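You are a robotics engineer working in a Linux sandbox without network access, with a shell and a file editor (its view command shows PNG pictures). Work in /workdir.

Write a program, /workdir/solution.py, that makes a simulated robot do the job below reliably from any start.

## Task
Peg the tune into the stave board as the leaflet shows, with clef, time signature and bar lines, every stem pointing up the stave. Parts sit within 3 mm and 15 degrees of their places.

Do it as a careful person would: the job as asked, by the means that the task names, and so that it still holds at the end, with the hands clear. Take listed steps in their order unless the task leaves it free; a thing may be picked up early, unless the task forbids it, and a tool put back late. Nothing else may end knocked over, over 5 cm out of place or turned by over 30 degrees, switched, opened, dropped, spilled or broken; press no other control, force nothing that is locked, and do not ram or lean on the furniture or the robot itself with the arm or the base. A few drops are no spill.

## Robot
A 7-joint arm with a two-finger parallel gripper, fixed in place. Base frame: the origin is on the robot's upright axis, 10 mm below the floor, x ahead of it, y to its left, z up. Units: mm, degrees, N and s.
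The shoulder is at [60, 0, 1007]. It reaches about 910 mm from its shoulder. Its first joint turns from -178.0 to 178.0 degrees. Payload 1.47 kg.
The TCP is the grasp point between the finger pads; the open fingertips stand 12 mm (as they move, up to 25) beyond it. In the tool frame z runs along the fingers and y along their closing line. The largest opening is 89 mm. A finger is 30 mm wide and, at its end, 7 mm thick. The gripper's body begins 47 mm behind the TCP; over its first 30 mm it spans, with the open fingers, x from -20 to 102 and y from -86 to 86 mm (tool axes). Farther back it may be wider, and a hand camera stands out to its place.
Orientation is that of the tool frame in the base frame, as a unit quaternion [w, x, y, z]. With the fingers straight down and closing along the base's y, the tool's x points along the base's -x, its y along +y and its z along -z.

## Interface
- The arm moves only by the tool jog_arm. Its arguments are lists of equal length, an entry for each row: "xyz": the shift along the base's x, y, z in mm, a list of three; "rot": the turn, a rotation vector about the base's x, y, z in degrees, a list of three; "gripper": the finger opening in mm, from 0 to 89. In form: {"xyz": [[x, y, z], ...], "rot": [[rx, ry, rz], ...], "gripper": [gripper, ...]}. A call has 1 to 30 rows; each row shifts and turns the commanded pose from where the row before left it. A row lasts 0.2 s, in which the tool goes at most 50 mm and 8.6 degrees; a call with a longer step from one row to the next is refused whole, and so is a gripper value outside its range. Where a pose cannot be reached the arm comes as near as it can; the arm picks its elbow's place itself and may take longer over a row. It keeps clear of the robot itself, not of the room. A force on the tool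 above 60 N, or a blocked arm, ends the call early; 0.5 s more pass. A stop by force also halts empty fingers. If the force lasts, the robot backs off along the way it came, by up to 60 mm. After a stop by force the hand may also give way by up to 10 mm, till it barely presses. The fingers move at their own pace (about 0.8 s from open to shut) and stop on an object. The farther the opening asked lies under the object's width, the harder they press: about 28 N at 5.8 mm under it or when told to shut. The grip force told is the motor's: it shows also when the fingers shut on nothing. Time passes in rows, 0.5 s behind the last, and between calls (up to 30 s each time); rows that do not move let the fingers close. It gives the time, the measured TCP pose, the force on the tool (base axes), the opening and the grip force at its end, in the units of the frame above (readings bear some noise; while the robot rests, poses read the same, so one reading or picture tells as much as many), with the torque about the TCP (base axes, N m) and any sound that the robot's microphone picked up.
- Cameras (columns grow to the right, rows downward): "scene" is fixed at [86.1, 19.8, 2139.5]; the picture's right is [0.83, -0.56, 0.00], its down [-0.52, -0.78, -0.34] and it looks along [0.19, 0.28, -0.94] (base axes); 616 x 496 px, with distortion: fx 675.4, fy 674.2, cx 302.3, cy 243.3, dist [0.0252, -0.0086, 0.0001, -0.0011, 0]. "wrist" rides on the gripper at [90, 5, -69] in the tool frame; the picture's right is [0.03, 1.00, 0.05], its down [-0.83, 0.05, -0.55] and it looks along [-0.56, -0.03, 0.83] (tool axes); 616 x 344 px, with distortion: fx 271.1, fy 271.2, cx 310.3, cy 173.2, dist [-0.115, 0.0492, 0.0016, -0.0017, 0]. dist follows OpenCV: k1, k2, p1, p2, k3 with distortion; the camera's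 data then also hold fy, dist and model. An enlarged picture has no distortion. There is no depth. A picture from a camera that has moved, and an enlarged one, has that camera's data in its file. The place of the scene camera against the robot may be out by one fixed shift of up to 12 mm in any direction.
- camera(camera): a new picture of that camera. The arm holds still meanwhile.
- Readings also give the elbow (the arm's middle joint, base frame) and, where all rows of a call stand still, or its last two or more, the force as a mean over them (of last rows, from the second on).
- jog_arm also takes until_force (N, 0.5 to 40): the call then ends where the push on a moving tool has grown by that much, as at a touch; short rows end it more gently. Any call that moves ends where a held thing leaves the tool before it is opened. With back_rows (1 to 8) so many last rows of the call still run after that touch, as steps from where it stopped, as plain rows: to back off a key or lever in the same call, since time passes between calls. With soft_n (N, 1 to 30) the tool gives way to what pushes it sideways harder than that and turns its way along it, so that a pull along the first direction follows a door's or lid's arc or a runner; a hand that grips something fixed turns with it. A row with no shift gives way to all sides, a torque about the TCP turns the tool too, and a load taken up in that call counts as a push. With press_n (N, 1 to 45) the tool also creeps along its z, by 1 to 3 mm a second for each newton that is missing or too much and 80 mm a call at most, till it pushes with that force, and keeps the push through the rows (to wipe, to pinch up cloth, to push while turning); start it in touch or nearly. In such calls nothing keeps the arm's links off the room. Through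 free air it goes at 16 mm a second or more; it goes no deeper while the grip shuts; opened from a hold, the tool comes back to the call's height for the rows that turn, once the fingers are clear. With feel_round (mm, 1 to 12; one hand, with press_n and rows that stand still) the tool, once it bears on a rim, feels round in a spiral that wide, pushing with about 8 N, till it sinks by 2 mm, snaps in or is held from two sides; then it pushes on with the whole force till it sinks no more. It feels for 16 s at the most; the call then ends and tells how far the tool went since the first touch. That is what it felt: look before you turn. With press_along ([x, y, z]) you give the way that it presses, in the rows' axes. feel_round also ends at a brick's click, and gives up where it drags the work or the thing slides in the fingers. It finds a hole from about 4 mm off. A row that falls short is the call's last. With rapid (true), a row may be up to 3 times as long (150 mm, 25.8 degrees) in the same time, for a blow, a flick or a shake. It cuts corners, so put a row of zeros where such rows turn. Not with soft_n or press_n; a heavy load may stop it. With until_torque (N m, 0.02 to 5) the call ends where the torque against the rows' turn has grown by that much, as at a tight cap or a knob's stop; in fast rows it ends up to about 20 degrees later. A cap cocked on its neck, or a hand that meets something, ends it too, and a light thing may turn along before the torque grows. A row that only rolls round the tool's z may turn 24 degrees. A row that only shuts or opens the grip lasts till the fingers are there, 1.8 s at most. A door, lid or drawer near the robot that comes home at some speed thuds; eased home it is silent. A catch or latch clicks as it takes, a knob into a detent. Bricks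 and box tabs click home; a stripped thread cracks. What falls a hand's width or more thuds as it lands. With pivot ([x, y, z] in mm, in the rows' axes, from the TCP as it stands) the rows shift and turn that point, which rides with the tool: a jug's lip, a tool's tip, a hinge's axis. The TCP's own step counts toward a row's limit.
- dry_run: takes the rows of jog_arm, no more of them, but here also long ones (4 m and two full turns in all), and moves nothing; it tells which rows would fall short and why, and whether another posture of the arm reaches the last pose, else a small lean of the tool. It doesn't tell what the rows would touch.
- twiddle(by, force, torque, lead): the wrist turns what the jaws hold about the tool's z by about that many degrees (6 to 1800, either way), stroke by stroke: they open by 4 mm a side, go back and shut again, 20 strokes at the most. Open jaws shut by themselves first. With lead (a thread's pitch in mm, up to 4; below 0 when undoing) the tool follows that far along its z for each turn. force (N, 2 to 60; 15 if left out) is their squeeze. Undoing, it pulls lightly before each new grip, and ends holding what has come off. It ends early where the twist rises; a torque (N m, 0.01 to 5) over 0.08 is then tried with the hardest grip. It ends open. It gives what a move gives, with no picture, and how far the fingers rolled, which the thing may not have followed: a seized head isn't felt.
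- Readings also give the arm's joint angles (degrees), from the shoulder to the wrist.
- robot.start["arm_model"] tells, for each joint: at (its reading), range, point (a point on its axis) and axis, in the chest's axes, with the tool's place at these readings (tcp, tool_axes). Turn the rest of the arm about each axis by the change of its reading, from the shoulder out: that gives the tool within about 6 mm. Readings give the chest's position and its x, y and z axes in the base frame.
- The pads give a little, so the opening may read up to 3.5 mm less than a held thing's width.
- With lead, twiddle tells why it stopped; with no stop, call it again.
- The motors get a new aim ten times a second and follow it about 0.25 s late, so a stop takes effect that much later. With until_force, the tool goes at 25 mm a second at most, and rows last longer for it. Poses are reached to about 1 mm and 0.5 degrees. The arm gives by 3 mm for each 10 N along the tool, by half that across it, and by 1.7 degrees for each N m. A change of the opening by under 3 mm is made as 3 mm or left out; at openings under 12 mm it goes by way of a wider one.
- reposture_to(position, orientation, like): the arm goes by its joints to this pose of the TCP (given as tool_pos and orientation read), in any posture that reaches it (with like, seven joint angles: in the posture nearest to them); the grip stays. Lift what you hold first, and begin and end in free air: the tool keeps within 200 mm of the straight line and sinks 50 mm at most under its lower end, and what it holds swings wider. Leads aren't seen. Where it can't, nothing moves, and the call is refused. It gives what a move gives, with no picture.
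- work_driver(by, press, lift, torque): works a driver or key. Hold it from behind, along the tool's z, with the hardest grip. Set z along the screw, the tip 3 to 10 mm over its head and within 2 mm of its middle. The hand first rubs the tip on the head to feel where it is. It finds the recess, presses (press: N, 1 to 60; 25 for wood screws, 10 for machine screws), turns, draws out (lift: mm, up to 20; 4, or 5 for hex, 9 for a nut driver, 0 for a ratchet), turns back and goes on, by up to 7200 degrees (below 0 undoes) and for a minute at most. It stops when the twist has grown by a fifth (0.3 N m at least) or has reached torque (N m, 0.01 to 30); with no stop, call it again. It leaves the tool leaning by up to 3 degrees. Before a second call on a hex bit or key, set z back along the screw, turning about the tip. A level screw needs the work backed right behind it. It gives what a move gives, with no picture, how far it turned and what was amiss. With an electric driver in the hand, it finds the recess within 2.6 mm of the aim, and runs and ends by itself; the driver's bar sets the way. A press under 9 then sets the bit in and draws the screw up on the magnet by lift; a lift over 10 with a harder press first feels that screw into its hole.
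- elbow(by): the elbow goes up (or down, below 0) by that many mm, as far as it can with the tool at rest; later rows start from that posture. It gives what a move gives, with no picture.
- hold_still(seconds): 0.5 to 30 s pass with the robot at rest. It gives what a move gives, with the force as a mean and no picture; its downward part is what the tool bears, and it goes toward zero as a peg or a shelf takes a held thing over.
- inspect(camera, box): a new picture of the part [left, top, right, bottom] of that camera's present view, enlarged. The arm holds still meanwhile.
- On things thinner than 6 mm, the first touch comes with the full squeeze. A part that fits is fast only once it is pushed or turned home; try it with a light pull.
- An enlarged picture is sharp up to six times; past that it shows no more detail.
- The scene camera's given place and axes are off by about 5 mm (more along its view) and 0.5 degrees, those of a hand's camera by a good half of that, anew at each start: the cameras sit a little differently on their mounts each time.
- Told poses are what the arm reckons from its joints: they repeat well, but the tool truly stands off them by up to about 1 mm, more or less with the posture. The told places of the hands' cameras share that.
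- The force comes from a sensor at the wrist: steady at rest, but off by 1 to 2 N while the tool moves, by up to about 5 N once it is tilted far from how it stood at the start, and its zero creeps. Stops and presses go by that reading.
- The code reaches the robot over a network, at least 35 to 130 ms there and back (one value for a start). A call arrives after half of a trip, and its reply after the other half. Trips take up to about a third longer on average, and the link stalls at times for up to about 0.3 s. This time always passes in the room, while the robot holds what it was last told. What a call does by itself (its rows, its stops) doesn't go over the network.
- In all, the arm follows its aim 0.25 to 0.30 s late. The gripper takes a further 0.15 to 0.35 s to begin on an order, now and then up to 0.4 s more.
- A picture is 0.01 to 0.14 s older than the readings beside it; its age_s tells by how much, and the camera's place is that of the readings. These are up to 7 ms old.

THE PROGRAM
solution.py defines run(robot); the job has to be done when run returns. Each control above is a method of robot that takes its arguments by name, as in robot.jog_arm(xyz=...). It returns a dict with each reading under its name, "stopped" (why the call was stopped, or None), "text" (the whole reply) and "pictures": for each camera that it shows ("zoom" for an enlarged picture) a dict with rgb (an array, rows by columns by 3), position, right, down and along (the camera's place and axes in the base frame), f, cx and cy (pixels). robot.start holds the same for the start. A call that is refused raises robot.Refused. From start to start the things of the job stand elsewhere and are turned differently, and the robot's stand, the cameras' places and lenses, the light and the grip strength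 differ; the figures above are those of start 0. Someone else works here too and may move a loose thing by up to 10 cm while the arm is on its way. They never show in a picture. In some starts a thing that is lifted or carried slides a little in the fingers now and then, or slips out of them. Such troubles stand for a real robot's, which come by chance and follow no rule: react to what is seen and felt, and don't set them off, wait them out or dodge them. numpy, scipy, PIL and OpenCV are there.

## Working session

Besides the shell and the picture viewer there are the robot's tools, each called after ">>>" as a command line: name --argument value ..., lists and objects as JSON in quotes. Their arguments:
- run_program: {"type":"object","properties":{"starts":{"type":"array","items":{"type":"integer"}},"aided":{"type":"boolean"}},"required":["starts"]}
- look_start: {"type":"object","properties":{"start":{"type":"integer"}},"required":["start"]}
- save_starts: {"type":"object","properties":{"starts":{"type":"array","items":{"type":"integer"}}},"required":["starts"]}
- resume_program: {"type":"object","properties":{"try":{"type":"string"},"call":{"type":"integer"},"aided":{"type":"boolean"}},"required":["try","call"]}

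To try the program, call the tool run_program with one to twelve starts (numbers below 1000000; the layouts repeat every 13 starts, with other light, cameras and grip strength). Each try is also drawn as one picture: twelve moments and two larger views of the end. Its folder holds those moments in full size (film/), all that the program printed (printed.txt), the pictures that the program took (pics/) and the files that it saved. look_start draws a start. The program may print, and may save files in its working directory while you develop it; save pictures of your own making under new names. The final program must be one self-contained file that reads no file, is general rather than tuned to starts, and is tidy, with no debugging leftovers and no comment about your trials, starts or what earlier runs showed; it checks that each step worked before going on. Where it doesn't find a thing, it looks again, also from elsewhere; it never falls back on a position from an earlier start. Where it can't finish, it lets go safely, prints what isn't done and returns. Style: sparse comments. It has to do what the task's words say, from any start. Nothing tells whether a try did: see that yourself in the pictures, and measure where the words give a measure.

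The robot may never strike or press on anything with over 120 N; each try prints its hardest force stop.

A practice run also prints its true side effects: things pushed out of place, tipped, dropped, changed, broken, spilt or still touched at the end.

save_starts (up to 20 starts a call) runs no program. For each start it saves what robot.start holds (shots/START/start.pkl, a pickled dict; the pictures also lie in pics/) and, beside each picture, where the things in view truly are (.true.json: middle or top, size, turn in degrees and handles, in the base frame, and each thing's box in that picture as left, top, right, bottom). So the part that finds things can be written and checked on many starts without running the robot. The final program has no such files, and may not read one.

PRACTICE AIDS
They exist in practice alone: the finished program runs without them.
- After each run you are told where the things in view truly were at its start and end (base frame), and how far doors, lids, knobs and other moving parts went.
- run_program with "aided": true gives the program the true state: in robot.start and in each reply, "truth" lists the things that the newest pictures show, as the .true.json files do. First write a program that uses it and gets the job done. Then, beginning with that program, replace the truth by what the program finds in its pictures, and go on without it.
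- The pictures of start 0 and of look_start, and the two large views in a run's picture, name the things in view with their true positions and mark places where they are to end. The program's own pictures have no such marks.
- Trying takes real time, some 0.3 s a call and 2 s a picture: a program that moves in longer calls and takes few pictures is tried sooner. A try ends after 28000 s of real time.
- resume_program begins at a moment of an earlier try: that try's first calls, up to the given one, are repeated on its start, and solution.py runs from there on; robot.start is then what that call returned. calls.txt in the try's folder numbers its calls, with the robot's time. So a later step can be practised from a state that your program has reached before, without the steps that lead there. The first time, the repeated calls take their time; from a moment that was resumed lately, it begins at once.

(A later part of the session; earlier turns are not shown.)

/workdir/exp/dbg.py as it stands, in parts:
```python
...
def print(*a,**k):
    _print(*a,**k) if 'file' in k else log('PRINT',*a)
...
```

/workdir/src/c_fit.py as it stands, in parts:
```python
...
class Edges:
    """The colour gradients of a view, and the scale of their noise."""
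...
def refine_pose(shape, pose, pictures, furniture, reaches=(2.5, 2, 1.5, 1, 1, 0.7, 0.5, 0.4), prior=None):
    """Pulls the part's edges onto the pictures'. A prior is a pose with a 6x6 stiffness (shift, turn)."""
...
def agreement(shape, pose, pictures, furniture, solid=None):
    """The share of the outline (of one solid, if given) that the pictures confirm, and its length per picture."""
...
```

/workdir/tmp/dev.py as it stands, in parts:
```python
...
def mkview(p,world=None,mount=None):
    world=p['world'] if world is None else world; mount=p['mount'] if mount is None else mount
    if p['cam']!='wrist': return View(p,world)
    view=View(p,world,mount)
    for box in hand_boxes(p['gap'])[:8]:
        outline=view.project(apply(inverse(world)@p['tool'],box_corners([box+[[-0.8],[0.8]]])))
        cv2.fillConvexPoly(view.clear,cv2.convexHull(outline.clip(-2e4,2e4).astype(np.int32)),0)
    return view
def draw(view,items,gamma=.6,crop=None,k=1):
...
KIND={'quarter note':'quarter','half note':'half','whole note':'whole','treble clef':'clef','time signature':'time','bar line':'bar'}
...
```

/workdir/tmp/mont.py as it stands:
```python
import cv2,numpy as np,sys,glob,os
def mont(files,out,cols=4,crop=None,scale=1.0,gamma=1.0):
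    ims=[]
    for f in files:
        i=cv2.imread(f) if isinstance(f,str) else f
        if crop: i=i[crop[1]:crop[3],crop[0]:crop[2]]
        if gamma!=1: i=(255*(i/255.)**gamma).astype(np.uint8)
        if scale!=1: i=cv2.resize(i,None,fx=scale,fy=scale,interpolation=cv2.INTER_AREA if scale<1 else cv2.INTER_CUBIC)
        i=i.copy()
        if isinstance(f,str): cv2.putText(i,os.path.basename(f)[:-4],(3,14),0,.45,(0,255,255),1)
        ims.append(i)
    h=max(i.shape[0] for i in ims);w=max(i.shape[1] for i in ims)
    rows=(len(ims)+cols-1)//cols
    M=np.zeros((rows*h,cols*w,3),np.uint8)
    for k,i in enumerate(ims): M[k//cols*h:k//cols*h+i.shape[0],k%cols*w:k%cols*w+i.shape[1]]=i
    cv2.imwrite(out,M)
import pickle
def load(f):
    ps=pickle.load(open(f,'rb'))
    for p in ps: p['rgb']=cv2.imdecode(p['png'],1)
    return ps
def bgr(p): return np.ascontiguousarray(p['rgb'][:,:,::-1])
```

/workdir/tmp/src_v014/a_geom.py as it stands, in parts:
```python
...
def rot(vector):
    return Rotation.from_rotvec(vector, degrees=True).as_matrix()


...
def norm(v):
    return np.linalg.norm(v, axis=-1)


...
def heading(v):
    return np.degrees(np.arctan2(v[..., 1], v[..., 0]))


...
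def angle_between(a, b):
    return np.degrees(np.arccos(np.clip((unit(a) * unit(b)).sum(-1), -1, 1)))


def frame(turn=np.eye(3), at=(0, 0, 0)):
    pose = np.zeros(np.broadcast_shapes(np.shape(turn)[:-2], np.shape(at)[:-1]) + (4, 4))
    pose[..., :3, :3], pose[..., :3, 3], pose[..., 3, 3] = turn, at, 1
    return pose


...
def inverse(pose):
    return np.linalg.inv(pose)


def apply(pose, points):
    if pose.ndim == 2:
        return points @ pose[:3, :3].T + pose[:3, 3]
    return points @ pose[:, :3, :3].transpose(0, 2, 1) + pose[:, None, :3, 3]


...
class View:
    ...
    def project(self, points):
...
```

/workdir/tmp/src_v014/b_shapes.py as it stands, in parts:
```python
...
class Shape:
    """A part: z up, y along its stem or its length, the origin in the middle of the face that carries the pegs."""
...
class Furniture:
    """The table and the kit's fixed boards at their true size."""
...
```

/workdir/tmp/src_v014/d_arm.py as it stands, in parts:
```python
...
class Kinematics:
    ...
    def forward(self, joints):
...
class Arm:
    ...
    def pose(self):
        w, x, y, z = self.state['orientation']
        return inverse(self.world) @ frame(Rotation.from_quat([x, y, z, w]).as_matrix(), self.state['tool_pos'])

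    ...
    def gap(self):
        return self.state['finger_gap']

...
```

```bash
cd /workdir && cat src/i_job.py exp/rec.py exp/dbg.py; cat tmp/t_state.py tmp/t_mc.py tmp/ed.py
```

```text
# ---------------------------------------------------------------- the job

NAMES = {'quarter': 'quarter note', 'half': 'half note', 'whole': 'whole note', 'clef': 'clef',
         'time': 'time signature', 'bar': 'bar line'}
GOOD, PASSABLE = 4.5, 1.
PATIENCE = 5000


class Slot:
    """A part's place in the board."""

    def __init__(self, number, kind, place):
        self.name, self.kind = f'the {NAMES[kind]} in column {number}', kind
        self.poses = frame(rot(np.outer((0, 180) if kind in ('whole', 'bar') else (0,), Z)), place)

    def holds(self, part):
        turns = norm(rotvec(self.poses[:, :3, :3] @ part.pose[:3, :3].T))
        pose, centre = self.poses[turns.argmin()], np.ptp(part.shape.vertices, axis=0) / 2 + part.shape.vertices.min(0)
        off = max(norm(apply(pose, point) - apply(part.pose, point)) for point in (0 * Z, centre))
        return part.shape.kind == self.kind and turns.min() < 8 and off < 2


class Job:
    def __init__(self, robot):
        self.bench = Bench(robot)
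        self.slots, self.stock, self.grips = [], None, {}

    @property
    def open_slots(self):
        return [slot for slot in self.slots if not any(slot.holds(part) for part in self.stock.parts)]

    def is_placed(self, part):
        return any(slot.holds(part) for slot in self.slots)

    def read_tune(self):
        """Reads the leaflet from several places, till two readings agree."""
        corners, readings = leaflet_points(0, (-290, 290), (0, 300)).reshape(-1, 3), []
        for offset in ((0, -290, 340), (90, -300, 290), (-90, -260, 380), (0, -350, 250), (140, -250, 350),
                       (-140, -330, 300), (0, -220, 400)):
            with contextlib.suppress(Trouble):
                tune = read_leaflet(self.bench.look(corners, np.array(offset), 90))
                if tune and tune in readings:
                    return tune
                readings.append(tune)
        raise Trouble('the leaflet could not be read')

    def prepare(self):
        bench = self.bench
        bench.find_board()
        notes, slots = iter(self.read_tune()), []
        for number, (kind, x) in enumerate(COLUMNS, 1):
            kind, row = next(notes) if kind == 'note' else (kind, None)
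            y = PAIR_ROWS.mean() if row is None else PITCH_ROWS[row]
            slots.append(Slot(number, kind, np.array([x, y, 0]) * bench.scale))
        # From the right, so that a slanting hand has room; the clef needs the room of the time signature.
        self.slots, self.stock = slots[:1:-1] + slots[:2], Stock(bench, [slot.kind for slot in slots])
        self.grips = {kind: Grips(shape) for kind, shape in self.stock.shapes.items()}
        self.stock.search()

    def route(self, part, slot, others, daring, detours=True):
        """The next transfer that takes a part towards a slot, and the merit of the worst step on that way."""
        planner = Planner(self.bench, part, self.grips[slot.kind], others, daring)
        direct = planner.best(slot.poses, np.zeros(len(slot.poses)), True)
        best = direct.merit, direct
        standing = part.pose[2, 2] > 0.97 and self.bench.furniture.pegged(part.shape, part.pose).any()
        if best[0] < GOOD and not (standing and best[0] > PASSABLE):
            spare = planner.to_spare_seat()
            best = max(best, (spare.merit - 1.5 - 4 * standing, spare), key=lambda option: option[0])
        for detour in planner.to_rack_top() if detours and best[0] < GOOD - 1 else ():
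            if np.isfinite(detour.merit):
                onward = self.route(Part(part.shape, detour.target), slot, others, 0, False)[0]
                floor = PASSABLE + 2 if part.pose[2, 2] < -0.7 else 0
                merit = min(detour.merit + 2, max(onward, floor)) - 1 - 0.3 * part.moves
                best = max(best, (merit, detour), key=lambda option: option[0])
            if best[0] > GOOD:
                break
        return best

    def choose(self):
        """The part to move next, and its transfer."""
        stock = self.stock
        free = sorted((part for part in stock.parts if not self.is_placed(part) and part.moves < 12),
                      key=lambda part: (part.moves > 4, -part.moves, not part.leans, -part.middle[0]))
        for daring, least in ((0, PASSABLE), (2, -3), (8, -30)):
            tried = set()
            for slot in self.open_slots:
                best = least, None, None
                for part in free:
                    others = stock.others(part)
                    if part.shape.kind == slot.kind and part not in tried and best[0] < GOOD - 1.5 * (part.moves == 0):
                        if Part(part.shape, slot.poses[0]).gap_to(others) > 0.5:
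                            tried.add(part)
                            best = max(best, (*self.route(part, slot, others, daring), part), key=lambda o: o[0])
                if best[1]:
                    return best[2], best[1]
        return None, None

    def move(self, part, transfer):
        """Makes a transfer and finds out where the part is then; tells whether it was let go at its target."""
        stock, start = self.stock, part.pose
        part.moves += 1
        self.bench.skyline = max([HEAD_HEIGHT] + [other.top for other in stock.others(part)])
        try:
            seen, done = Errand(self.bench, part, transfer).run(), True
        except Trouble as trouble:
            print(f'Another go at a {NAMES[part.shape.kind]}: {trouble}.')
            seen = done = False
        if not seen:
            part.snags += [start @ transfer.grip, transfer.target @ transfer.grip]
        if not done or transfer.seated and (not seen or norm((part.pose - transfer.target)[:2, 3]) > 1):
            stock.follow_board()
            seen = False
        if not seen or part.shape.kind in GLYPHS or transfer.into_board and not self.is_placed(part):
            lacking = stock.missing
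            stock.relocate(part)
            if stock.missing - lacking:
                stock.search()
        return done

    def work(self):
        failures = searches = 0
        while self.bench.arm.state['time_s'] < PATIENCE:
            part, transfer = self.choose()
            if part:
                failures = 0 if self.move(part, transfer) else failures + 1
                if failures % 4 == 2:
                    self.stock.review()
                    self.stock.search()
                continue
            self.stock.review()
            if not self.open_slots:
                return
            if not self.choose()[0]:
                if searches == 3:
                    raise Trouble('a part is missing or cannot be grasped')
                self.stock.search(thorough=searches % 2 == 0)
                searches += 1
        raise Trouble('too many attempts have failed')

    def withdraw(self):
        arm = self.bench.arm
        arm.grip(arm.gap + 7)
        arm.move(self.bench.raised(arm.pose, 150))


def run(robot):
    job = Job(robot)
    try:
        job.prepare()
        job.work()
        print('The tune is pegged in.')
    except (Trouble, robot.Refused) as trouble:
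        print(f'Stopped: {trouble}. Not pegged in:', ', '.join(slot.name for slot in job.open_slots) or 'the tune')
    job.withdraw()

import pickle, time, traceback, sys
np.set_printoptions(suppress=True, precision=2, linewidth=200)
CAP=1750; T0=time.time(); PICS=[]; CALLS=[]; LOGF=[]
def log(*a):
    if not LOGF: LOGF.append(open('log.txt','w'))
    print(*a,file=LOGF[0],flush=True)
class Spy:
    def __init__(s,robot):
        s.r=robot; s.start=robot.start; s.Refused=robot.Refused; s.last=robot.start; s.tag=''; s.bench=None; s.verbose=False; s.n=0; s.truth=None
    def __getattr__(s,name):
        f=getattr(s.r,name)
        def call(**kw):
            s.n+=1
            if s.last['time_s']>CAP or time.time()-T0>CAP*2: raise RuntimeError('dev cap')
            try: r=f(**kw)
            except s.Refused as e:
                log('   #%d REFUSED'%s.n,name,e); raise
            if name in('camera','inspect'):
                p=dict(next(iter(r['pictures'].values()))); p['png']=cv2.imencode('.png',p.pop('rgb'))[1]
                a=s.bench.arm
                p.update(tag=s.tag,cam=kw['camera'],truth=r.get('truth'),tool=a.world@a.pose,gap=a.gap,world=a.world,mount=a.mount,scale=s.bench.scale,n=s.n,q=s.last['joint angles'])
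                PICS.append(p); s.truth=r.get('truth')
            elif name!='dry_run':
                s.last=r; CALLS.append((s.n,name,kw,r['text']))
                extra=[l for l in r['text'].split('\n') if not l.startswith(('time_s','tool_pos','orientation','contact_force','wrist_torque','finger_','joint','elbow','chest','stopped in row','mean force','stops so far'))]
                stop=(r['stopped'] or '').replace("the force on the tool changed by as much as was asked; the commanded pose now lies on the row's line, as far along as the tool got",'touch')
                if s.verbose or extra or stop or name=='reposture_to':
                    W=s.bench.arm.world
                    log('   #%d'%s.n,name[:4],r['time_s'],{k:(np.round(v,2).tolist()) for k,v in kw.items() if k not in('xyz','rot','gripper','like','orientation','position')} or '',apply(inverse(W),np.array(r['tool_pos'])),'F',(np.array(r['contact_force'])@W[:3,:3]).round(1),'gap',r['finger_gap'],r['finger_force'],np.round(r['joint angles']).astype(int).tolist(),extra or '',stop)
            return r
        return call
def dump(extra=None):
    pickle.dump(PICS,open('pics.pkl','wb')); pickle.dump(CALLS,open('calls.pkl','wb'))
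    if extra is not None: pickle.dump(extra,open('extra.pkl','wb'))
def desc(t,part):
    if t.grip is None: return '--'
    a=part.pose@t.grip; b=t.target@t.grip
    f=lambda T:angle_between(T[:3,2],-Z)*(1 if T[2,0]>=0 else -1)
    return 'm%.1f w%.1f phi%d %d>%d sh%.1f x%d,%d'%(t.merit,t.width,heading(t.grip[:3,1]),f(a),f(b),t.short,*t.target[:2,3])

# ======== development instrumentation
SPY=[]
KIND={'quarter note':'quarter','half note':'half','whole note':'whole','treble clef':'clef','time signature':'time','bar line':'bar'}
def pdesc(p):
    if p is None: return 'None'
    return '%s(%.0f,%.0f,%.0f) t%.0f y%.0f u%.0f'%(p.shape.kind[:2],*p.middle,angle_between(p.pose[:3,2],Z),heading(p.pose[:3,0]) if p.pose[2,2]>.5 else heading(p.pose[:3,2]),heading(p.pose[2,:3]))
def terr(p):
    spy=SPY[0]
    if p is None or not spy.truth: return ''
    W=spy.bench.arm.world; c=apply(p.pose,(p.shape.vertices.min(0)+p.shape.vertices.max(0))/2)
    ts=[(apply(inverse(W),np.array(t['centre']))-c,t) for t in spy.truth if t['name'] in KIND]
    if not ts: return ' T:none'
    d,t=min(ts,key=lambda e:norm(e[0])); dt=t['tilt']-angle_between(p.pose[:3,2],Z)
    bad=KIND[t['name']]!=p.shape.kind or norm(d)>2.2 or abs(dt)>5
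    return ' !!T:%s %s dt%.0f'%(KIND[t['name']][:2],d.round(1),dt) if bad else ' ok'
def hook(cls,name,after=None,before=None):
    f=getattr(cls,name)
    def g(self,*a,**k):
        spy=SPY[0]; old=spy.tag; spy.tag=name; t0=time.process_time(); n0=spy.n
        ctx=before(self,*a,**k) if before else None
        try: r=f(self,*a,**k)
        except Trouble as e:
            if not getattr(e,'told',0): log('  TROUBLE',name,'#%d'%spy.n,e); e.told=1
            raise
        finally: spy.tag=old
        if after: after(self,r,ctx,time.process_time()-t0,*a,**k)
        return r
    setattr(cls,name,g)
hook(Bench,'calibrate',lambda b,r,c,t:log('fine',b.arm.world[:3,3],heading(b.arm.world[:3,0]).round(1),round(b.scale,4),b.arm.mount[:3,3],b.arm.state['time_s']))
hook(Bench,'travel'); hook(Bench,'follow_board',lambda b,r,c,t:log(' board #%d'%SPY[0].n,inverse(r)[:2,3],'%.2f'%-heading(r[:3,0])))
hook(Arm,'press',lambda a,r,c,t,f,**k:log('  press',f,k or '','%.1f'%r))
hook(Job,'read_tune',lambda j,r,c,t:log('tune',' '.join(k[0]+str(x) for k,x in r)))
RECS=[]
hook(Stock,'recognise',lambda s,r,c,t,*a:RECS.append('%s%+.2f'%(r[1].shape.kind[:2] if r[1] else '-',r[0])))
def _ex(s,r,c,t,near,*a,**k):
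    log(' exam #%d'%SPY[0].n,near.round().astype(int),' '.join(RECS),'->',pdesc(r)+terr(r),'%.0fs'%t); RECS.clear()
    if r is not None: PICS[-1]['fit']=(r.shape.kind,r.pose)
hook(Stock,'examine',_ex)
hook(Stock,'search',lambda s,r,c,t,*a,**k:log('searched',a,k,'missing',dict(s.missing),'t',s.bench.arm.state['time_s']))
STATES=[]
def _ch(j,r,c,t):
    STATES.append((SPY[0].n,j.bench.arm.world,j.bench.arm.mount,j.bench.scale,[(p.shape.kind,p.pose,p.moves) for p in j.stock.parts],[(s.kind,s.poses[0,:3,3]) for s in j.slots]))
    log('CHOOSE #%d t%.0f open%d'%(SPY[0].n,j.bench.arm.state['time_s'],len(j.open_slots)),pdesc(r[0]),r[0] and 'mv%d '%r[0].moves+('SEAT ' if r[1].seated else 'LAY ')+desc(r[1],r[0]),'%.0fs'%t)
hook(Job,'choose',_ch)
_track=track_part; LAST=[0]
def track_part(shape,guesses,view,furniture):
    r=_track(shape,guesses,view,furniture); LAST[0]=r[0]; PICS[-1]['fit']=(shape.kind,r[1]); PICS[-1]['guess']=guesses[0]; return r
def _see(e,r,c,t,guesses,view=None):
    R=e.arm.pose[:3,:3] if e.held is not None else np.eye(3)
    log('  see%s #%d %.2f'%('H' if e.held is not None else ' ',SPY[0].n,LAST[0]),((e.part.middle-apply(guesses[0],e.part.shape.middle))@R).round(1),(rotvec(e.part.pose[:3,:3]@guesses[0][:3,:3].T)@R).round().astype(int),'gap',e.arm.gap,terr(e.part))
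hook(Errand,'see',_see)
hook(Errand,'take'); hook(Errand,'run')
hook(Errand,'lower',lambda e,r,c,t:log('  low h%.1f'%(e.arm.pose[2,3]-e.aim(e.transfer.target)[2,3]),'F',e.arm.force.round(1)))
SH=[]; _agr=agreement
def agreement(shape,pose,*a):
    r=_agr(shape,pose,*a)
    if SPY[0].tag=='review': SH.append('%s%.2f%s'%(shape.kind[0],r[0],'' if abs(wrap(heading(pose[:3,0]),180))<3 else '/y%.0f'%wrap(heading(pose[:3,0]),180)))
    return r
def _rev(j,r,c,t):
    log('REVIEW open',[s.name for s in JOB[0].open_slots][:3],' '.join(SH)); SH.clear()
hook(Stock,'review',_rev)
_init=Job.__init__; JOB=[]
def _jinit(self,robot):
    _init(self,robot); robot.bench=self.bench; JOB.append(self)
Job.__init__=_jinit
_print=print
def print(*a,**k):
    _print(*a,**k) if 'file' in k else log('PRINT',*a)
_run=run
def run(robot):
    spy=Spy(robot); SPY.append(spy); t0=time.time()
    try: _run(spy)
    except Exception as e: _print(repr(e)); log(traceback.format_exc())
    finally:
        j=JOB[0]; log('END calls',spy.n,'pics',len(PICS),'t',j.bench.arm.state['time_s'],'cpu %.0f real %.0f rss %d'%(time.process_time(),time.time()-t0,__import__('resource').getrusage(0).ru_maxrss/1024))
        dump(dict(states=STATES,world=j.bench.arm.world,scale=j.bench.scale,slots=[(s.kind,s.poses[0,:3,3]) for s in j.slots]))
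exec(open('/workdir/tmp/dev.py').read())
exec(open('/workdir/exp/rec.py').read())
class Fake:
    def __init__(s): s.start=pickle.load(open('shots/0/start.pkl','rb'))
def mkjob(run,n,st=None):
    E=pickle.load(open(f'runs/{run}/extra.pkl','rb')); S=[s for s in E['states'] if s[0]<=n][-1]
    f=Fake(); st=int(run.split('start')[1])
    for c in (st,st%13,st%13+13):
        if os.path.exists(f'shots/{c}/start.pkl'): f.start=pickle.load(open(f'shots/{c}/start.pkl','rb')); break
    j=Job(f); b=j.bench; _,b.arm.world,b.arm.mount,b.scale,parts,slots=S
    j.slots=[Slot(i,k,p) for i,(k,p) in enumerate(slots)]; j.stock=Stock(b,[k for k,p in slots])
    for k,pose,mv in parts: p=Part(j.stock.shapes[k],pose); p.moves=mv; j.stock.parts.append(p)
    j.grips={k:Grips(s) for k,s in j.stock.shapes.items()}
    return j
if __name__=='__main__' and len(sys.argv)>2:
    j=mkjob(sys.argv[1],int(sys.argv[2])); out=[]
    for i in range(int(sys.argv[3]) if len(sys.argv)>3 else 45):
        p,t=j.choose()
        if not p: break
        out.append('%s%d %s %.1f'%(p.shape.kind[0],p.moves,'B' if t.into_board else 'S' if t.seated else 'L',t.merit)); p.pose=t.target; p.moves+=1
    print(sys.argv[1],len(j.open_slots),len(out),' | '.join(out))
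exec(open('/workdir/tmp/t_state.py').read().split("if __name__")[0])
from scipy.spatial import ConvexHull
rng=np.random.default_rng(int(sys.argv[2]))
run=sys.argv[1]; j=mkjob(run,9999); F=j.bench.furniture; allp=list(j.stock.parts)
def com(sh):
    v=[ConvexHull(s.vertices).volume for s in sh.solids]; return np.average([s.vertices.mean(0) for s in sh.solids],0,v)
def heights(P):
    ins=((F.corners[:,0,:2]<P[:,None,:2])&(P[:,None,:2]<F.corners[:,1,:2])).all(2); return np.where(ins,F.corners[:,1,2],-99).max(1)
def settle(sh,R,xy):
    c=com(sh); P=np.concatenate([sh.points[::2],sh.vertices])-c
    def h(R): Q=P@R.T+(*xy,0); return (heights(Q)-Q[:,2]).max()
    z=h(R)
    for st in [4]*200+[1.5]*200+[.5]*150:
        R2=rot(direction(rng.uniform(0,360))*st*rng.uniform(.3,1))@R; z2=h(R2)
        if z-2<z2<z: R,z=R2,z2
    return frame(R,np.array([*xy,z])-R@c)
kinds=sys.argv[4].split(',')
for it in range(int(sys.argv[3])):
    kind=kinds[it%len(kinds)]; cand=[p for p in allp if p.shape.kind==kind]; old=cand[rng.integers(len(cand))]; sh=old.shape
    keep=[Part(p.shape,p.pose) for p in allp if p is not old]
    for _ in range(20):
        xy=(rng.uniform(-420,420),rng.uniform(-255,40)); p=Part(sh,settle(sh,Rotation.random(random_state=rng.integers(1e9)).as_matrix(),xy))
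        if p.gap_to(keep)>0: break
    j.stock.parts=keep+[p]; out=[]; d='%s(%.0f,%.0f,%.0f) t%.0f u%.0f ydir%.0f'%(kind,*p.middle,angle_between(p.pose[:3,2],Z),heading(p.pose[2,:3]),heading(p.pose[:3,1])); p0=p.pose
    for i in range(14):
        q,t=j.choose()
        if not q: break
        out.append('%s%.1f'%('B' if t.into_board else 'S' if t.seated else 'L',t.merit)); q.pose=t.target; q.moves+=1
        if not t.seated: q.pose=settle(sh,t.target[:3,:3],apply(t.target,com(sh))[:2])
    print('FAIL' if j.open_slots else 'ok',d,*out,flush=True)
    if j.open_slots: pickle.dump((run,kind,p0,old.pose),open('tmp/mcfail.pkl','ab'))
def sub(path, old, new):
    path='/workdir/'+path; s=open(path).read(); assert s.count(old)==1,(path,old,s.count(old)); open(path,'w').write(s.replace(old,new))
def between(path, a, b, new):
    path='/workdir/'+path; s=open(path).read(); assert s.count(a)==1,(path,a,s.count(a)); i=s.index(a); j=s.index(b,i+1) if b else len(s); open(path,'w').write(s[:i]+new+s[j:])
```

```bash
cd /workdir && ps -ef | grep -v grep | grep agent | head; ls runs | tail -30; ls tmp | head -100; du -sh runs; df -h /workdir | tail -1; nproc
```

```text
agent      450   448  0 09:13 ?        00:00:00 bash /dev/fd/3
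agent     3393     1  0 18:00 ?        00:00:00 bash /dev/fd/3
agent     7610  3393  0 19:55 ?        00:00:00 sleep 20
agent     7615   450  0 19:55 ?        00:00:00 bash /dev/fd/3
agent     7616  7615  0 19:55 ?        00:00:00 bash /dev/fd/3
agent     7618  7616  0 19:55 ?        00:00:00 ps -ef
agent     7621  7616  0 19:55 ?        00:00:00 head
009_start7
009_start8
009_start9
012_start0
012_start1
012_start3
013_start0
013_start1
013_start10
013_start12
013_start17
013_start2
013_start3
013_start6
013_start7
013_start8
013_start9
014_start0
014_start1
014_start10
014_start12
014_start3
014_start6
014_start9
015_start10
015_start17
015_start2
015_start45
015_start7
015_start8
all_10.pkl
all_12.pkl
all_17.pkl
all_9.pkl
ba.py
ba2.py
c2.py
calls.py
d0.npy
db.txt
dev.py
dn.txt
drift.py
e.py
ed.py
fit.txt
fits.pkl
hist.py
ins.pkl
ins.py
lint.py
m1.png
m2.png
mc1.txt
mcfail.pkl
meas.py
mem.txt
mont.py
o1
o1.txt
o2
o2.txt
odd.py
ortho.py
show.py
slide.py
src_v014
stats.py
t_all.py
t_all2.py
t_all3.py
t_blk.py
t_blob.py
t_dims.py
t_ex.py
t_fit.py
t_glyph.py
t_hand.py
t_leaf0.py
t_leaf1.py
t_leaf2.py
t_mc.py
t_plan.py
t_ring.py
t_rough.py
t_show.py
t_state.py
t_tray.py
t_w.py
t_x.py
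trim.py
3.2G	runs
/dev/vda        252G  4.6G   77G   6% /
2
```

View /workdir/start0/pics/000_scene.png

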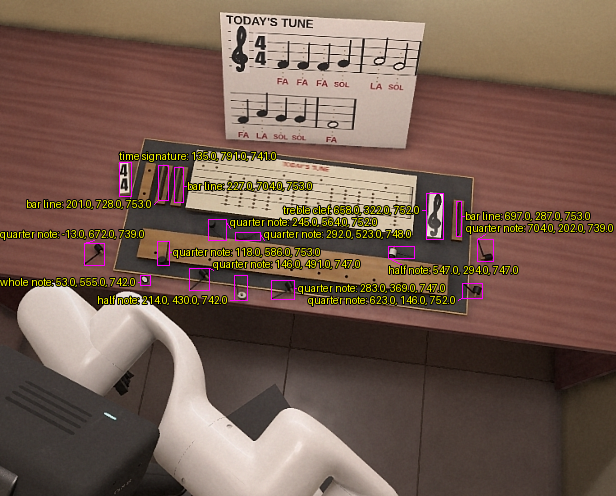

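```bash
cd /workdir && kill 3393; cat > tmp/t_x.py <<'E'
exec(open('/workdir/tmp/dev.py').read())
for run in ('015_start17','015_start2','014_start0','015_start8'):
    ps=pickle.load(open(f'runs/{run}/pics.pkl','rb')); sc=ps[-1]['scale']; seen={}
    for p in ps:
        for t in p['truth'] or []:
            if t['name'] in KIND: seen.setdefault(t['name'],set()).add(tuple(t['size']))
    print(run,round(sc,4)); 
    for k,v in seen.items(): print('  ',k,[np.array(x)/sc for x in list(v)[:3]],list(v)[:3])
print(t)
E
python3 tmp/t_x.py
```

```text
015_start17 0.9993
   quarter note [array([19.01, 56.04, 26.02])] [(19.0, 56.0, 26.0)]
   half note [array([19.01, 56.04, 26.02])] [(19.0, 56.0, 26.0)]
   whole note [array([19.01, 15.01, 26.02])] [(19.0, 15.0, 26.0)]
   treble clef [array([ 32.02, 110.08,  24.02])] [(32.0, 110.0, 24.0)]
   time signature [array([22.02, 80.06, 24.02])] [(22.0, 80.0, 24.0)]
   bar line [array([ 5.  , 82.06, 26.02])] [(5.0, 82.0, 26.0)]
015_start2 0.986
   quarter note [array([18.25, 55.78, 26.37])] [(18.0, 55.0, 26.0)]
   half note [array([18.25, 55.78, 26.37])] [(18.0, 55.0, 26.0)]
   whole note [array([18.25, 15.21, 26.37])] [(18.0, 15.0, 26.0)]
   treble clef [array([ 32.45, 109.53,  24.34])] [(32.0, 108.0, 24.0)]
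   time signature [array([22.31, 80.12, 24.34])] [(22.0, 79.0, 24.0)]
   bar line [array([ 5.07, 82.15, 26.37])] [(5.0, 81.0, 26.0)]
014_start0 0.9631
   quarter note [array([18.69, 56.07, 25.96])] [(18.0, 54.0, 25.0)]
   half note [array([18.69, 56.07, 25.96])] [(18.0, 54.0, 25.0)]
   whole note [array([18.69, 15.58, 25.96])] [(18.0, 15.0, 25.0)]
   treble clef [array([ 32.19, 110.06,  23.88])] [(31.0, 106.0, 23.0)]
   time signature [array([21.81, 79.95, 23.88])] [(21.0, 77.0, 23.0)]
   bar line [array([ 5.19, 82.03, 25.96])] [(5.0, 79.0, 25.0)]
015_start8 0.9496
   quarter note [array([18.95, 55.81, 26.33])] [(18.0, 53.0, 25.0)]
   half note [array([18.95, 55.81, 26.33])] [(18.0, 53.0, 25.0)]
   whole note [array([18.95, 15.8 , 26.33])] [(18.0, 15.0, 25.0)]
   treble clef [array([ 31.59, 109.52,  24.22])] [(30.0, 104.0, 23.0)]
   time signature [array([22.11, 80.03, 24.22])] [(21.0, 76.0, 23.0)]
   bar line [array([ 5.27, 82.14, 26.33])] [(5.0, 78.0, 25.0)]
{'name': 'bar line', 'centre': [574.0, 297.0, 752.0], 'size': [5.0, 78.0, 25.0], 'yaw': 139.0, 'tilt': 0, 'foot_top_z': [740.0, 764.0]}
```

```bash
cd /workdir && cat > tmp/t_w.py <<'E'
exec(open('/workdir/tmp/dev.py').read())
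ps=pickle.load(open('runs/015_start17/pics.pkl','rb')); ims=[]
for n in (433,):
    sel=[p for p in ps if p['n']<=n][-3:]
    for p in sel: p['rgb']=cv2.imdecode(p['png'],1)
    pics=[Edges(mkview(p)) for p in sel]; sc=sel[0]['scale']; sh=Shape('bar',sc); F=Furniture(sc)
    t=[t for t in sel[0]['truth'] if t['name']=='bar line'][0]; c=apply(inverse(sel[0]['world']),np.array(t['centre'])); print(c,t['tilt'])
    R=rot(-t['tilt']*Y); pose=frame(R,c-R@(3*Z)); pose=refine_pose(sh,pose,pics,F,(1,1,.7,.5,.4)); print(pose[:3,3],angle_between(pose[:3,2],Z),agreement(sh,pose,pics,F),[round(agreement(sh,pose,pics,F,k)[0],2) for k in range(3)],F.gap(sh,pose))
    for peg in sh.pegs:
      for e in pics:
        u=e.view.project(apply(pose,peg))*5
        im=draw(e.view,[(sh,pose)],k=5); ims.append(cv2.getRectSubPix(im,(400,400),tuple(map(float,u))))
mont(ims,'tmp/m1.png',3)
E
python3 tmp/t_w.py
```

```text
[-341.02  -20.27   -8.62] 139
[-338.84  -19.9    -6.09] 138.22314214610006 (np.float64(0.529502234489977), np.float64(134.86666666699998)) [np.float64(0.64), np.float64(0.34), np.float64(0.27)] 0.6834925162079211
```

View /workdir/tmp/m1.png

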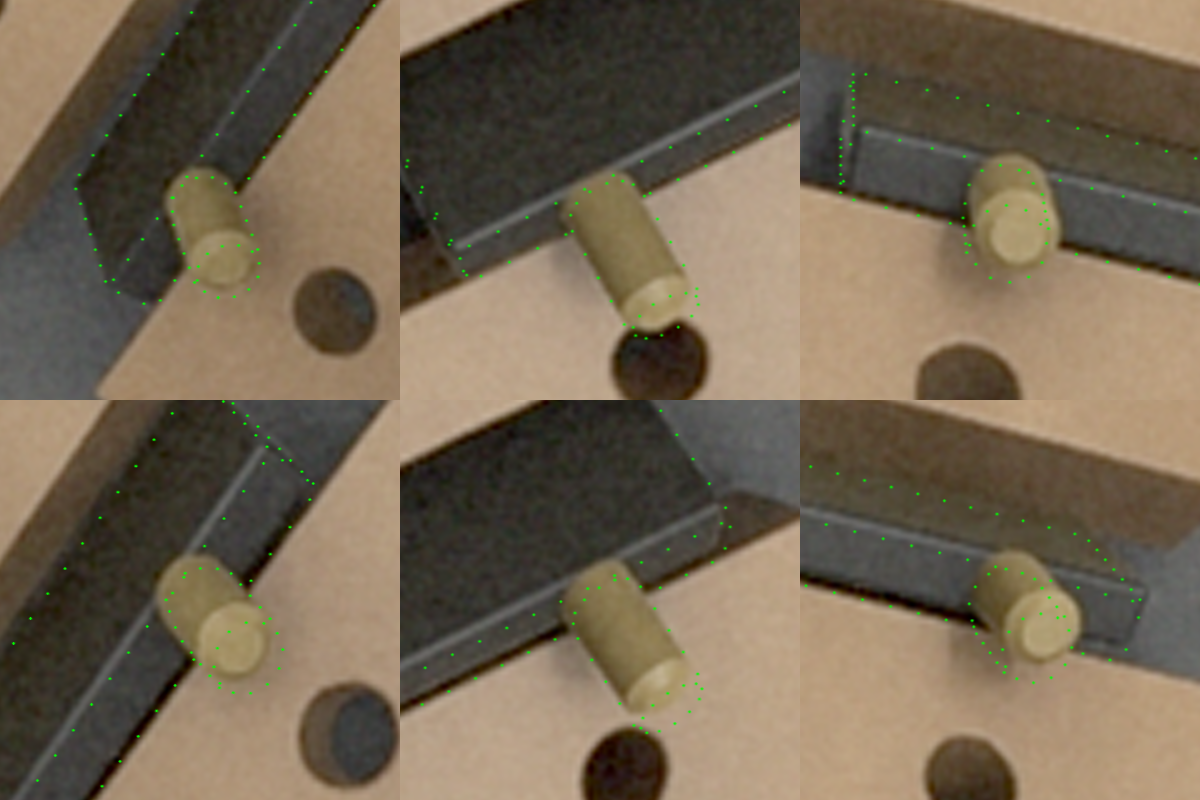

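```bash
cd /workdir && cat > tmp/t_w.py <<'E'
exec(open('/workdir/tmp/dev.py').read())
ps=pickle.load(open('runs/015_start17/pics.pkl','rb')); ims=[]
rng=np.random.default_rng(0)
for n in (426,433,):
    sel=[p for p in ps if p['n']<=n][-3:]
    for p in sel: p['rgb']=cv2.imdecode(p['png'],1)
    pics=[Edges(mkview(p)) for p in sel]; sc=sel[0]['scale']; sh=Shape('bar',sc); F=Furniture(sc)
    t=[t for t in sel[0]['truth'] if t['name']=='bar line'][0]; c=apply(inverse(sel[0]['world']),np.array(t['centre'])); print(c,t['tilt'])
    R=rot(-t['tilt']*Y); pose0=frame(R,c-R@(3*Z)); res=[]
    t0=time.time()
    for k in range(40):
        pose=refine_pose(sh,pose0@frame(rot(rng.normal(0,1,3)*(1,4,1)),rng.normal(0,.8,3)),pics,F,(.7,.5,.4))
        res.append((agreement(sh,pose,pics,F)[0],k,pose))
    res.sort(reverse=True); print(time.time()-t0,np.array([r[0] for r in res]))
    pose=res[0][2]
    print(pose[:3,3],angle_between(pose[:3,2],Z),agreement(sh,pose,pics,F),[round(agreement(sh,pose,pics,F,k)[0],2) for k in range(3)],F.gap(sh,pose))
for peg in sh.pegs:
      for e in pics:
        u=e.view.project(apply(pose,peg))*5
        im=draw(e.view,[(sh,pose)],k=5); ims.append(cv2.getRectSubPix(im,(400,400),tuple(map(float,u))))
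mont(ims,'tmp/m1.png',3)
E
python3 tmp/t_w.py
```

```text
[-341.02  -20.27   -8.62] 139
0.8176250457763672 [0.62 0.6  0.59 0.59 0.57 0.57 0.56 0.55 0.55 0.55 0.54 0.53 0.53 0.52 0.52 0.52 0.51 0.51 0.51 0.5  0.5  0.5  0.49 0.49 0.48 0.48 0.48 0.47 0.46 0.46 0.46 0.46 0.45
 0.42 0.41 0.41 0.39 0.38 0.35 0.34]
[-339.77  -19.8    -6.93] 140.82684386709602 (np.float64(0.620112746295396), np.float64(134.00000000033333)) [np.float64(0.66), np.float64(0.56), np.float64(0.51)] -0.3192546011348476
[-341.02  -20.27   -8.62] 139
0.8311829566955566 [0.59 0.57 0.56 0.56 0.53 0.53 0.52 0.52 0.52 0.52 0.51 0.51 0.5  0.5  0.5  0.48 0.48 0.48 0.47 0.47 0.47 0.45 0.45 0.45 0.44 0.44 0.44 0.43 0.42 0.42 0.41 0.41 0.41
 0.4  0.4  0.4  0.36 0.33 0.32 0.16]
[-339.68  -19.8    -5.86] 140.77735691846414 (np.float64(0.5886696560697072), np.float64(134.86666666699998)) [np.float64(0.62), np.float64(0.52), np.float64(0.49)] 0.6421863541912671
```

View /workdir/tmp/m1.png

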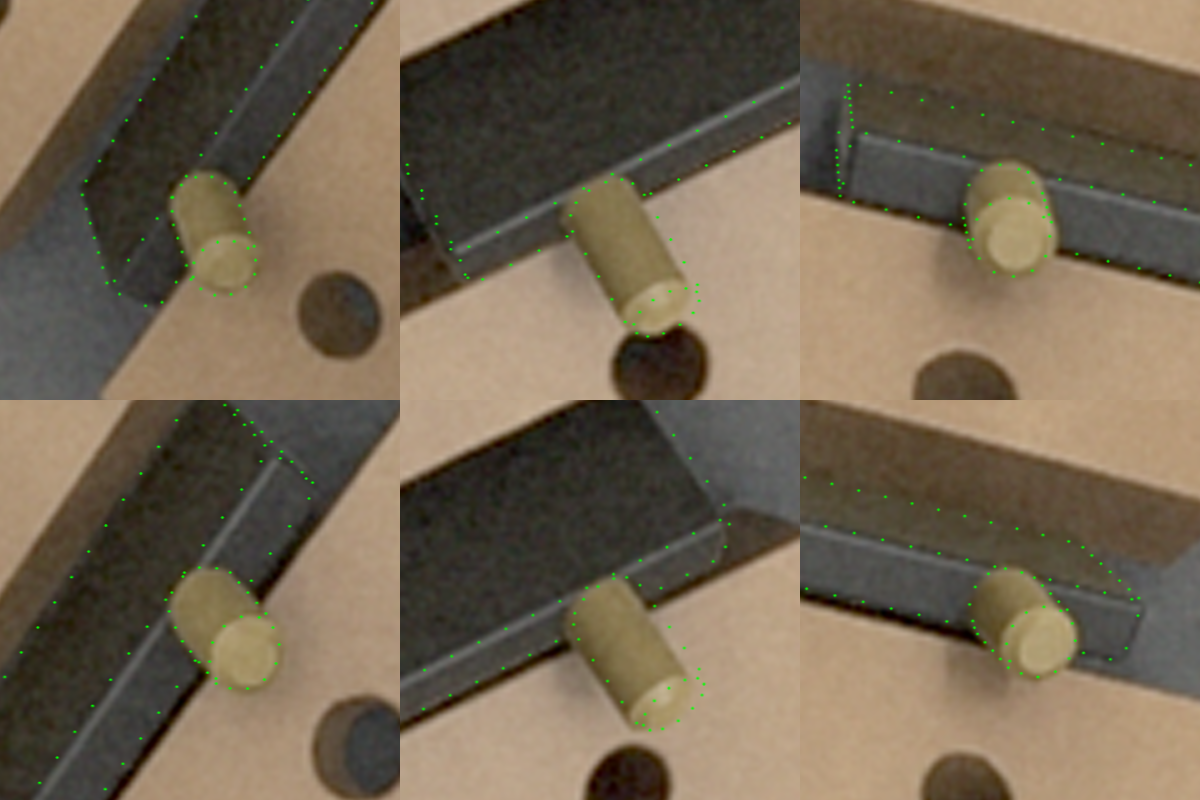

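```bash
cd /workdir && grep -n -m12 -E "robot's body|REFUSED" runs/015_start45/log.txt | cut -c1-420; grep -n "^fine" runs/01[345]*/log.txt | cut -c1-110 | sort -t_ -k2 -u; cat tmp/c2.py tmp/odd.py
```

```text
3:   #50 jog_ 88.8  [ 237.   -247.77  236.86] F [0.1 0.  0.1] gap 88.9 0.0 [-58, -44, 6, 154, 16, 60, -54] ["out of reach, approached as far as the arm can: row 3 (row 3: the arm would meet the robot's body; short by 23.0 mm and 1.0 degrees)"] 
4:   #52 REFUSED reposture_to it found no way there; nothing moved
5:   #53 jog_ 90.6  [ 237.31 -247.84  236.86] F [-0.1 -0.2  0. ] gap 88.9 0.1 [-58, -44, 6, 154, 16, 60, -54] ["out of reach, approached as far as the arm can: row 1 (row 1: the arm would meet the robot's body; short by 43.0 mm and 2.0 degrees)"] 
6:   #54 jog_ 91.5  [ 237.31 -247.84  236.86] F [ 0.1 -0.2  0. ] gap 88.9 0.0 [-58, -44, 6, 154, 16, 60, -54] ["out of reach, approached as far as the arm can: row 1 (row 1: the arm would meet the robot's body; short by 43.0 mm and 2.0 degrees)"] 
8:   #55 jog_ 92.8  [ 237.31 -247.84  236.86] F [ 0.  -0.2  0. ] gap 88.9 0.0 [-58, -44, 6, 154, 16, 60, -54] ["out of reach, approached as far as the arm can: row 3 (row 3: the arm would meet the robot's body; short by 44.0 mm and 2.0 degrees)"] 
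9:   #57 REFUSED reposture_to it found no way there; nothing moved
10:   #58 jog_ 94.6  [ 237.31 -247.84  236.86] F [-0.1 -0.   0. ] gap 88.9 0.1 [-58, -44, 6, 154, 16, 60, -54] ["out of reach, approached as far as the arm can: row 1 (row 1: the arm would meet the robot's body; short by 44.0 mm and 2.0 degrees)"] 
11:   #59 jog_ 95.5  [ 237.31 -247.84  236.86] F [-0.1 -0.1 -0.1] gap 88.9 0.1 [-58, -44, 6, 154, 16, 60, -54] ["out of reach, approached as far as the arm can: row 1 (row 1: the arm would meet the robot's body; short by 44.0 mm and 2.0 degrees)"] 
13:   #60 jog_ 96.7  [ 237.31 -247.84  236.86] F [ 0.   0.  -0.1] gap 88.9 0.1 [-58, -44, 6, 154, 16, 60, -54] ["out of reach, approached as far as the arm can: row 3 (row 3: the arm would meet the robot's body; short by 42.0 mm and 1.0 degrees)"] 
14:   #62 REFUSED reposture_to it found no way there; nothing moved
15:   #63 jog_ 98.5  [ 237.31 -247.84  236.86] F [-0.1 -0.2  0.1] gap 88.9 0.1 [-58, -44, 6, 154, 16, 60, -54] ["out of reach, approached as far as the arm can: row 1 (row 1: the arm would meet the robot's body; short by 42.0 mm and 1.0 degrees)"] 
16:   #64 jog_ 99.4  [ 237.31 -247.84  236.86] F [0. 0. 0.] gap 88.9 0.1 [-58, -44, 6, 154, 16, 60, -54] ["out of reach, approached as far as the arm can: row 1 (row 1: the arm would meet the robot's body; short by 42.0 mm and 1.0 degrees)"] 
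runs/013_start0/log.txt:1:fine [448.34 534.2  758.09] -41.7 0.9628 [ 2.62 -0.98  3.67] 47.6
runs/014_start0/log.txt:1:fine [448.41 534.19 758.11] -41.7 0.9631 [ 2.6  -0.99  3.61] 47.2
runs/013_start1/log.txt:1:fine [444.66 385.24 750.41] -48.5 0.9475 [ 0.3  -1.33  1.36] 48.5
runs/014_start1/log.txt:1:fine [444.66 385.25 750.4 ] -48.5 0.9477 [ 0.35 -1.33  1.3 ] 48.2
runs/013_start10/log.txt:1:fine [399.2  509.53 749.48] -41.6 0.9294 [ 3.64 -1.34 -4.5 ] 49.5
runs/014_start10/log.txt:1:fine [399.2  509.58 749.51] -41.6 0.9294 [ 3.62 -1.38 -4.52] 48.8
runs/015_start10/log.txt:1:fine [399.21 509.53 749.49] -41.6 0.9294 [ 3.68 -1.34 -4.47] 52.2
runs/013_start12/log.txt:1:fine [463.48 447.4  746.61] -44.1 0.9845 [ 0.59 -0.72 -2.96] 50.9
runs/014_start12/log.txt:1:fine [463.5  447.43 746.68] -44.1 0.9845 [ 0.52 -0.71 -3.02] 50.0
runs/015_start17/log.txt:1:fine [525.6  455.01 740.62] -51.6 0.9993 [-1.22 -0.94  6.  ] 55.9
runs/013_start17/log.txt:1:fine [525.6  455.01 740.76] -51.6 0.9992 [-1.21 -0.93  5.87] 52.5
runs/015_start2/log.txt:1:fine [530.05 368.73 748.52] -51.9 0.986 [-1.04 -2.87  1.25] 52.3
runs/013_start2/log.txt:1:fine [530.1  368.71 748.57] -51.9 0.9863 [-1.05 -2.86  1.19] 49.6
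runs/013_start3/log.txt:1:fine [559.15  31.49 755.33] -88.6 0.9373 [-0.42 -0.32  1.72] 50.4
runs/014_start3/log.txt:1:fine [559.17  31.52 755.33] -88.6 0.9374 [-0.38 -0.33  1.74] 50.1
runs/015_start45/log.txt:1:fine [547.07  -3.64 740.34] -95.9 0.9864 [ 0.06  3.51 -6.03] 54.2
runs/013_start6/log.txt:1:fine [548.43  -3.56 740.38] -95.8 0.9881 [ 3.74  0.37 -0.17] 50.9
runs/014_start6/log.txt:1:fine [548.46  -3.6  740.4 ] -95.8 0.9877 [ 3.71  0.34 -0.07] 50.6
runs/013_start7/log.txt:1:fine [460.46 499.26 740.97] -48.3 0.9329 [ 1.2   0.8  -0.69] 50.1
runs/015_start7/log.txt:1:fine [460.5  499.19 740.81] -48.3 0.9332 [ 1.14  0.84 -0.67] 53.0
runs/015_start8/log.txt:1:fine [434.29 414.34 749.37] -41.6 0.9496 [-0.8  -2.94  7.65] 50.9
runs/013_start8/log.txt:1:fine [434.3  414.34 749.39] -41.6 0.9496 [-0.8  -2.96  7.66] 47.7
runs/013_start9/log.txt:1:fine [385.11 417.9  748.84] -42.0 0.9253 [ 1.14  0.59 -4.18] 50.4
runs/014_start9/log.txt:1:fine [385.14 417.87 748.83] -42.0 0.9251 [ 1.21  0.46 -4.07] 50.9
import pickle,sys,numpy as np
np.set_printoptions(suppress=True,precision=1,linewidth=200)
run=sys.argv[1]; C=pickle.load(open(f'runs/{run}/calls.pkl','rb')); W=pickle.load(open(f'runs/{run}/extra.pkl','rb'))['world']
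import re,json
for a in sys.argv[2:]:
  lo,hi=map(int,a.split('-'))
  for n,name,kw,text in C:
    if lo<=n<=hi:
        d=dict(l.split(': ',1) for l in text.split('\n') if ': ' in l)
        p=(np.array(json.loads(d['tool_pos']))-W[:3,3])@W[:3,:3]
        xyz=np.array(kw.get('xyz',[[0,0,0]]))@W[:3,:3]; r=np.array(kw.get('rot',[[0,0,0]]))@W[:3,:3]
        print(n,d['time_s'],'rows',len(xyz),'sum',xyz.sum(0),'max %.0f'%np.linalg.norm(xyz,axis=1).max(),'rot',r.sum(0),'->',p,'gap',d['finger_gap'],d['finger_force'],[l[:60] for l in text.split('\n') if l.startswith(('stopped','heard'))])
  print()
import re,sys,glob
for f in sorted(glob.glob(f'/workdir/runs/{sys.argv[1]}*/log.txt')):
    if len(sys.argv)>2 and f.split('/')[-2].split('start')[1] not in sys.argv[2:]: continue
    T=open(f).read().split('CHOOSE ')
    print('==',f.split('/')[-2],len(T)-1,'exams',T[0].count(' exam '),'none',T[0].count('-> None'),'repo',open(f).read().count(' repo '),re.findall('searched.*',T[0])[:1],re.findall('END.*',T[-1]))
    for t in T[1:]:
        L=t.split('\n'); m=re.search(r' m(-?\d+\.\d) ',L[0])
        if 'TROUBLE' in t or 'missing {\'' in t or 'heard' in t or (m and float(m[1])<1) or 'Error' in t:
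            print(L[0])
            for l in L[1:]:
                if re.search(r'TROUBLE|!!T|exam.*-> [^N]|searched|heard|Error|Stopped|REVIEW open \[\'',l): print('   ',l.strip().replace('  ',' ')[:130])
```

```bash
cd /workdir && cat > tmp/t_x.py <<'E'
exec(open('/workdir/tmp/dev.py').read())
K=Kinematics(pickle.load(open('shots/0/start.pkl','rb'))); print(K.points,K.low,K.high)
rows=[]
for f in sorted(glob.glob('runs/01[345]*/calls.pkl')):
    last=None
    for n,name,kw,text in pickle.load(open(f,'rb')):
        d=dict(l.split(': ',1) for l in text.split('\n') if ': ' in l)
        q=np.array(json.loads(d['joint angles'])); T,P,_=K.forward(q[None]); w=P[0,5]-P[0,0]; t=T[0,:3,3]-P[0,0]
        bad='body' in text
        if bad and last: continue
        last=bad
        rows.append((norm(w[:2]),w[2],norm(t[:2]),t[2],heading(w),q[1],q[3],bad,'out of reach' in text,f.split('/')[1],n))
rows.sort()
for r in rows[:14]+[r for r in rows[14:] if r[8]][:25]: print(np.array(r[:7]).round(),*r[7:])
print(np.percentile([r[0] for r in rows],[0.1,1,5,50]))
E
python3 tmp/t_x.py; python3 tmp/c2.py 015_start45 46-51
```

```text
[[  59.9    0.  1007. ]
 [  59.9    0.  1007. ]
 [  88.   -97.4 1281.9]
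 [  74.1  -50.1 1300.1]
 [ -24.2  285.9 1328. ]
 [ -24.2  285.9 1328. ]
 [ -45.5  358.8 1231. ]] [-167. -108.  -45.   40. -167.  -87. -167.] [167. 110.  45. 173. 167. 170. 167.]
[145. 195. 284. -23.  55. -54. 160.] False False 014_start9 56
[146. 196. 286. -21.  56. -54. 160.] False False 013_start9 56
[ 148.   -1.  310. -167.   22.  -46.  178.] False False 014_start10 122
[ 149.    1.  310. -167.   22.  -46.  178.] False False 015_start10 122
[ 149.    0.  310. -167.   22.  -46.  178.] False False 013_start10 122
[ 154.   46.  319. -151.  -70.  -34.  176.] False False 013_start6 132
[ 156.  134.  255. -105.  -18.  -47.  167.] False False 015_start45 241
[ 157.  120.  266. -114.  -10.  -47.  169.] False False 014_start3 140
[157.  67. 352. -96.  13. -39. 174.] False False 013_start6 27
[ 157.  117.  254. -123.  -13.   45.  169.] False False 015_start45 238
[ 157.  116.  254. -123.  -16.   45.  169.] True True 015_start45 239
[ 157.  113.  244. -126.    6.   47.  169.] False False 013_start6 152
[158.  68. 352. -96.  13. -39. 174.] False False 014_start6 27
[158. 184. 302. -28.  22.  55. 160.] False False 013_start1 50
[182. 189. 307. -36. -51. -44. 156.] True True 015_start45 796
[182. 189. 307. -36. -51. -44. 156.] True True 015_start45 801
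[182. 189. 307. -36. -51. -44. 156.] True True 015_start45 806
[182. 189. 307. -36. -51. -44. 156.] True True 015_start45 811
[183. 197. 302. -31. -47. -44. 155.] True True 015_start45 143
[183. 190. 307. -35. -52. -43. 156.] True True 015_start45 791
[184. 198. 304. -30. -48. -44. 154.] True True 015_start45 118
[184. 198. 304. -30. -48. -44. 154.] True True 015_start45 123
[184. 198. 304. -30. -48. -44. 154.] True True 015_start45 128
[184. 198. 304. -30. -48. -44. 154.] True True 015_start45 133
[184. 198. 304. -30. -48. -44. 154.] True True 015_start45 138
[184. 198. 304. -30. -49. -44. 154.] True True 015_start45 50
[184. 190. 308. -35. -53. -43. 156.] True True 015_start45 776
[184. 190. 308. -35. -53. -43. 156.] True True 015_start45 781
[184. 190. 308. -35. -53. -43. 156.] True True 015_start45 786
[184. 190. 308. -35. -53. -43. 156.] True True 015_start45 771
[184. 189. 308. -36. -53. -43. 156.] True True 015_start45 768
[185. 198. 305. -30. -49. -44. 154.] True True 015_start45 53
[185. 198. 305. -30. -49. -44. 154.] True True 015_start45 58
[185. 198. 305. -30. -49. -44. 154.] True True 015_start45 63
[185. 198. 305. -30. -49. -44. 154.] True True 015_start45 68
[185. 198. 305. -30. -49. -44. 154.] True True 015_start45 73
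[185. 198. 305. -30. -49. -44. 154.] True True 015_start45 78
[185. 198. 305. -30. -49. -44. 154.] True True 015_start45 83
[185. 198. 305. -30. -49. -44. 154.] True True 015_start45 88
[156.84 176.93 230.14 479.97]
46 85.0 rows 8 sum [  -0.  -190.2    0. ] max 38 rot [-0.   0.1 -0. ] -> [ 390.9 -251.1  231.7] gap 88.9 0.0 []
48 87.5 rows 7 sum [-141.8    0.    -0.4] max 35 rot [-0.  4. -0.] -> [ 249.2 -251.1  230.9] gap 88.9 0.0 []
50 88.8 rows 8 sum [-161.3   47.3   80.8] max 37 rot [-8.1  6.7 -0.3] -> [ 236.9 -247.6  236.9] gap 88.9 0.0 []
51 89.7 rows 1 sum [0. 0. 0.] max 0 rot [0. 0. 0.] -> [ 237.2 -247.6  236.9] gap 88.9 0.1 []
```

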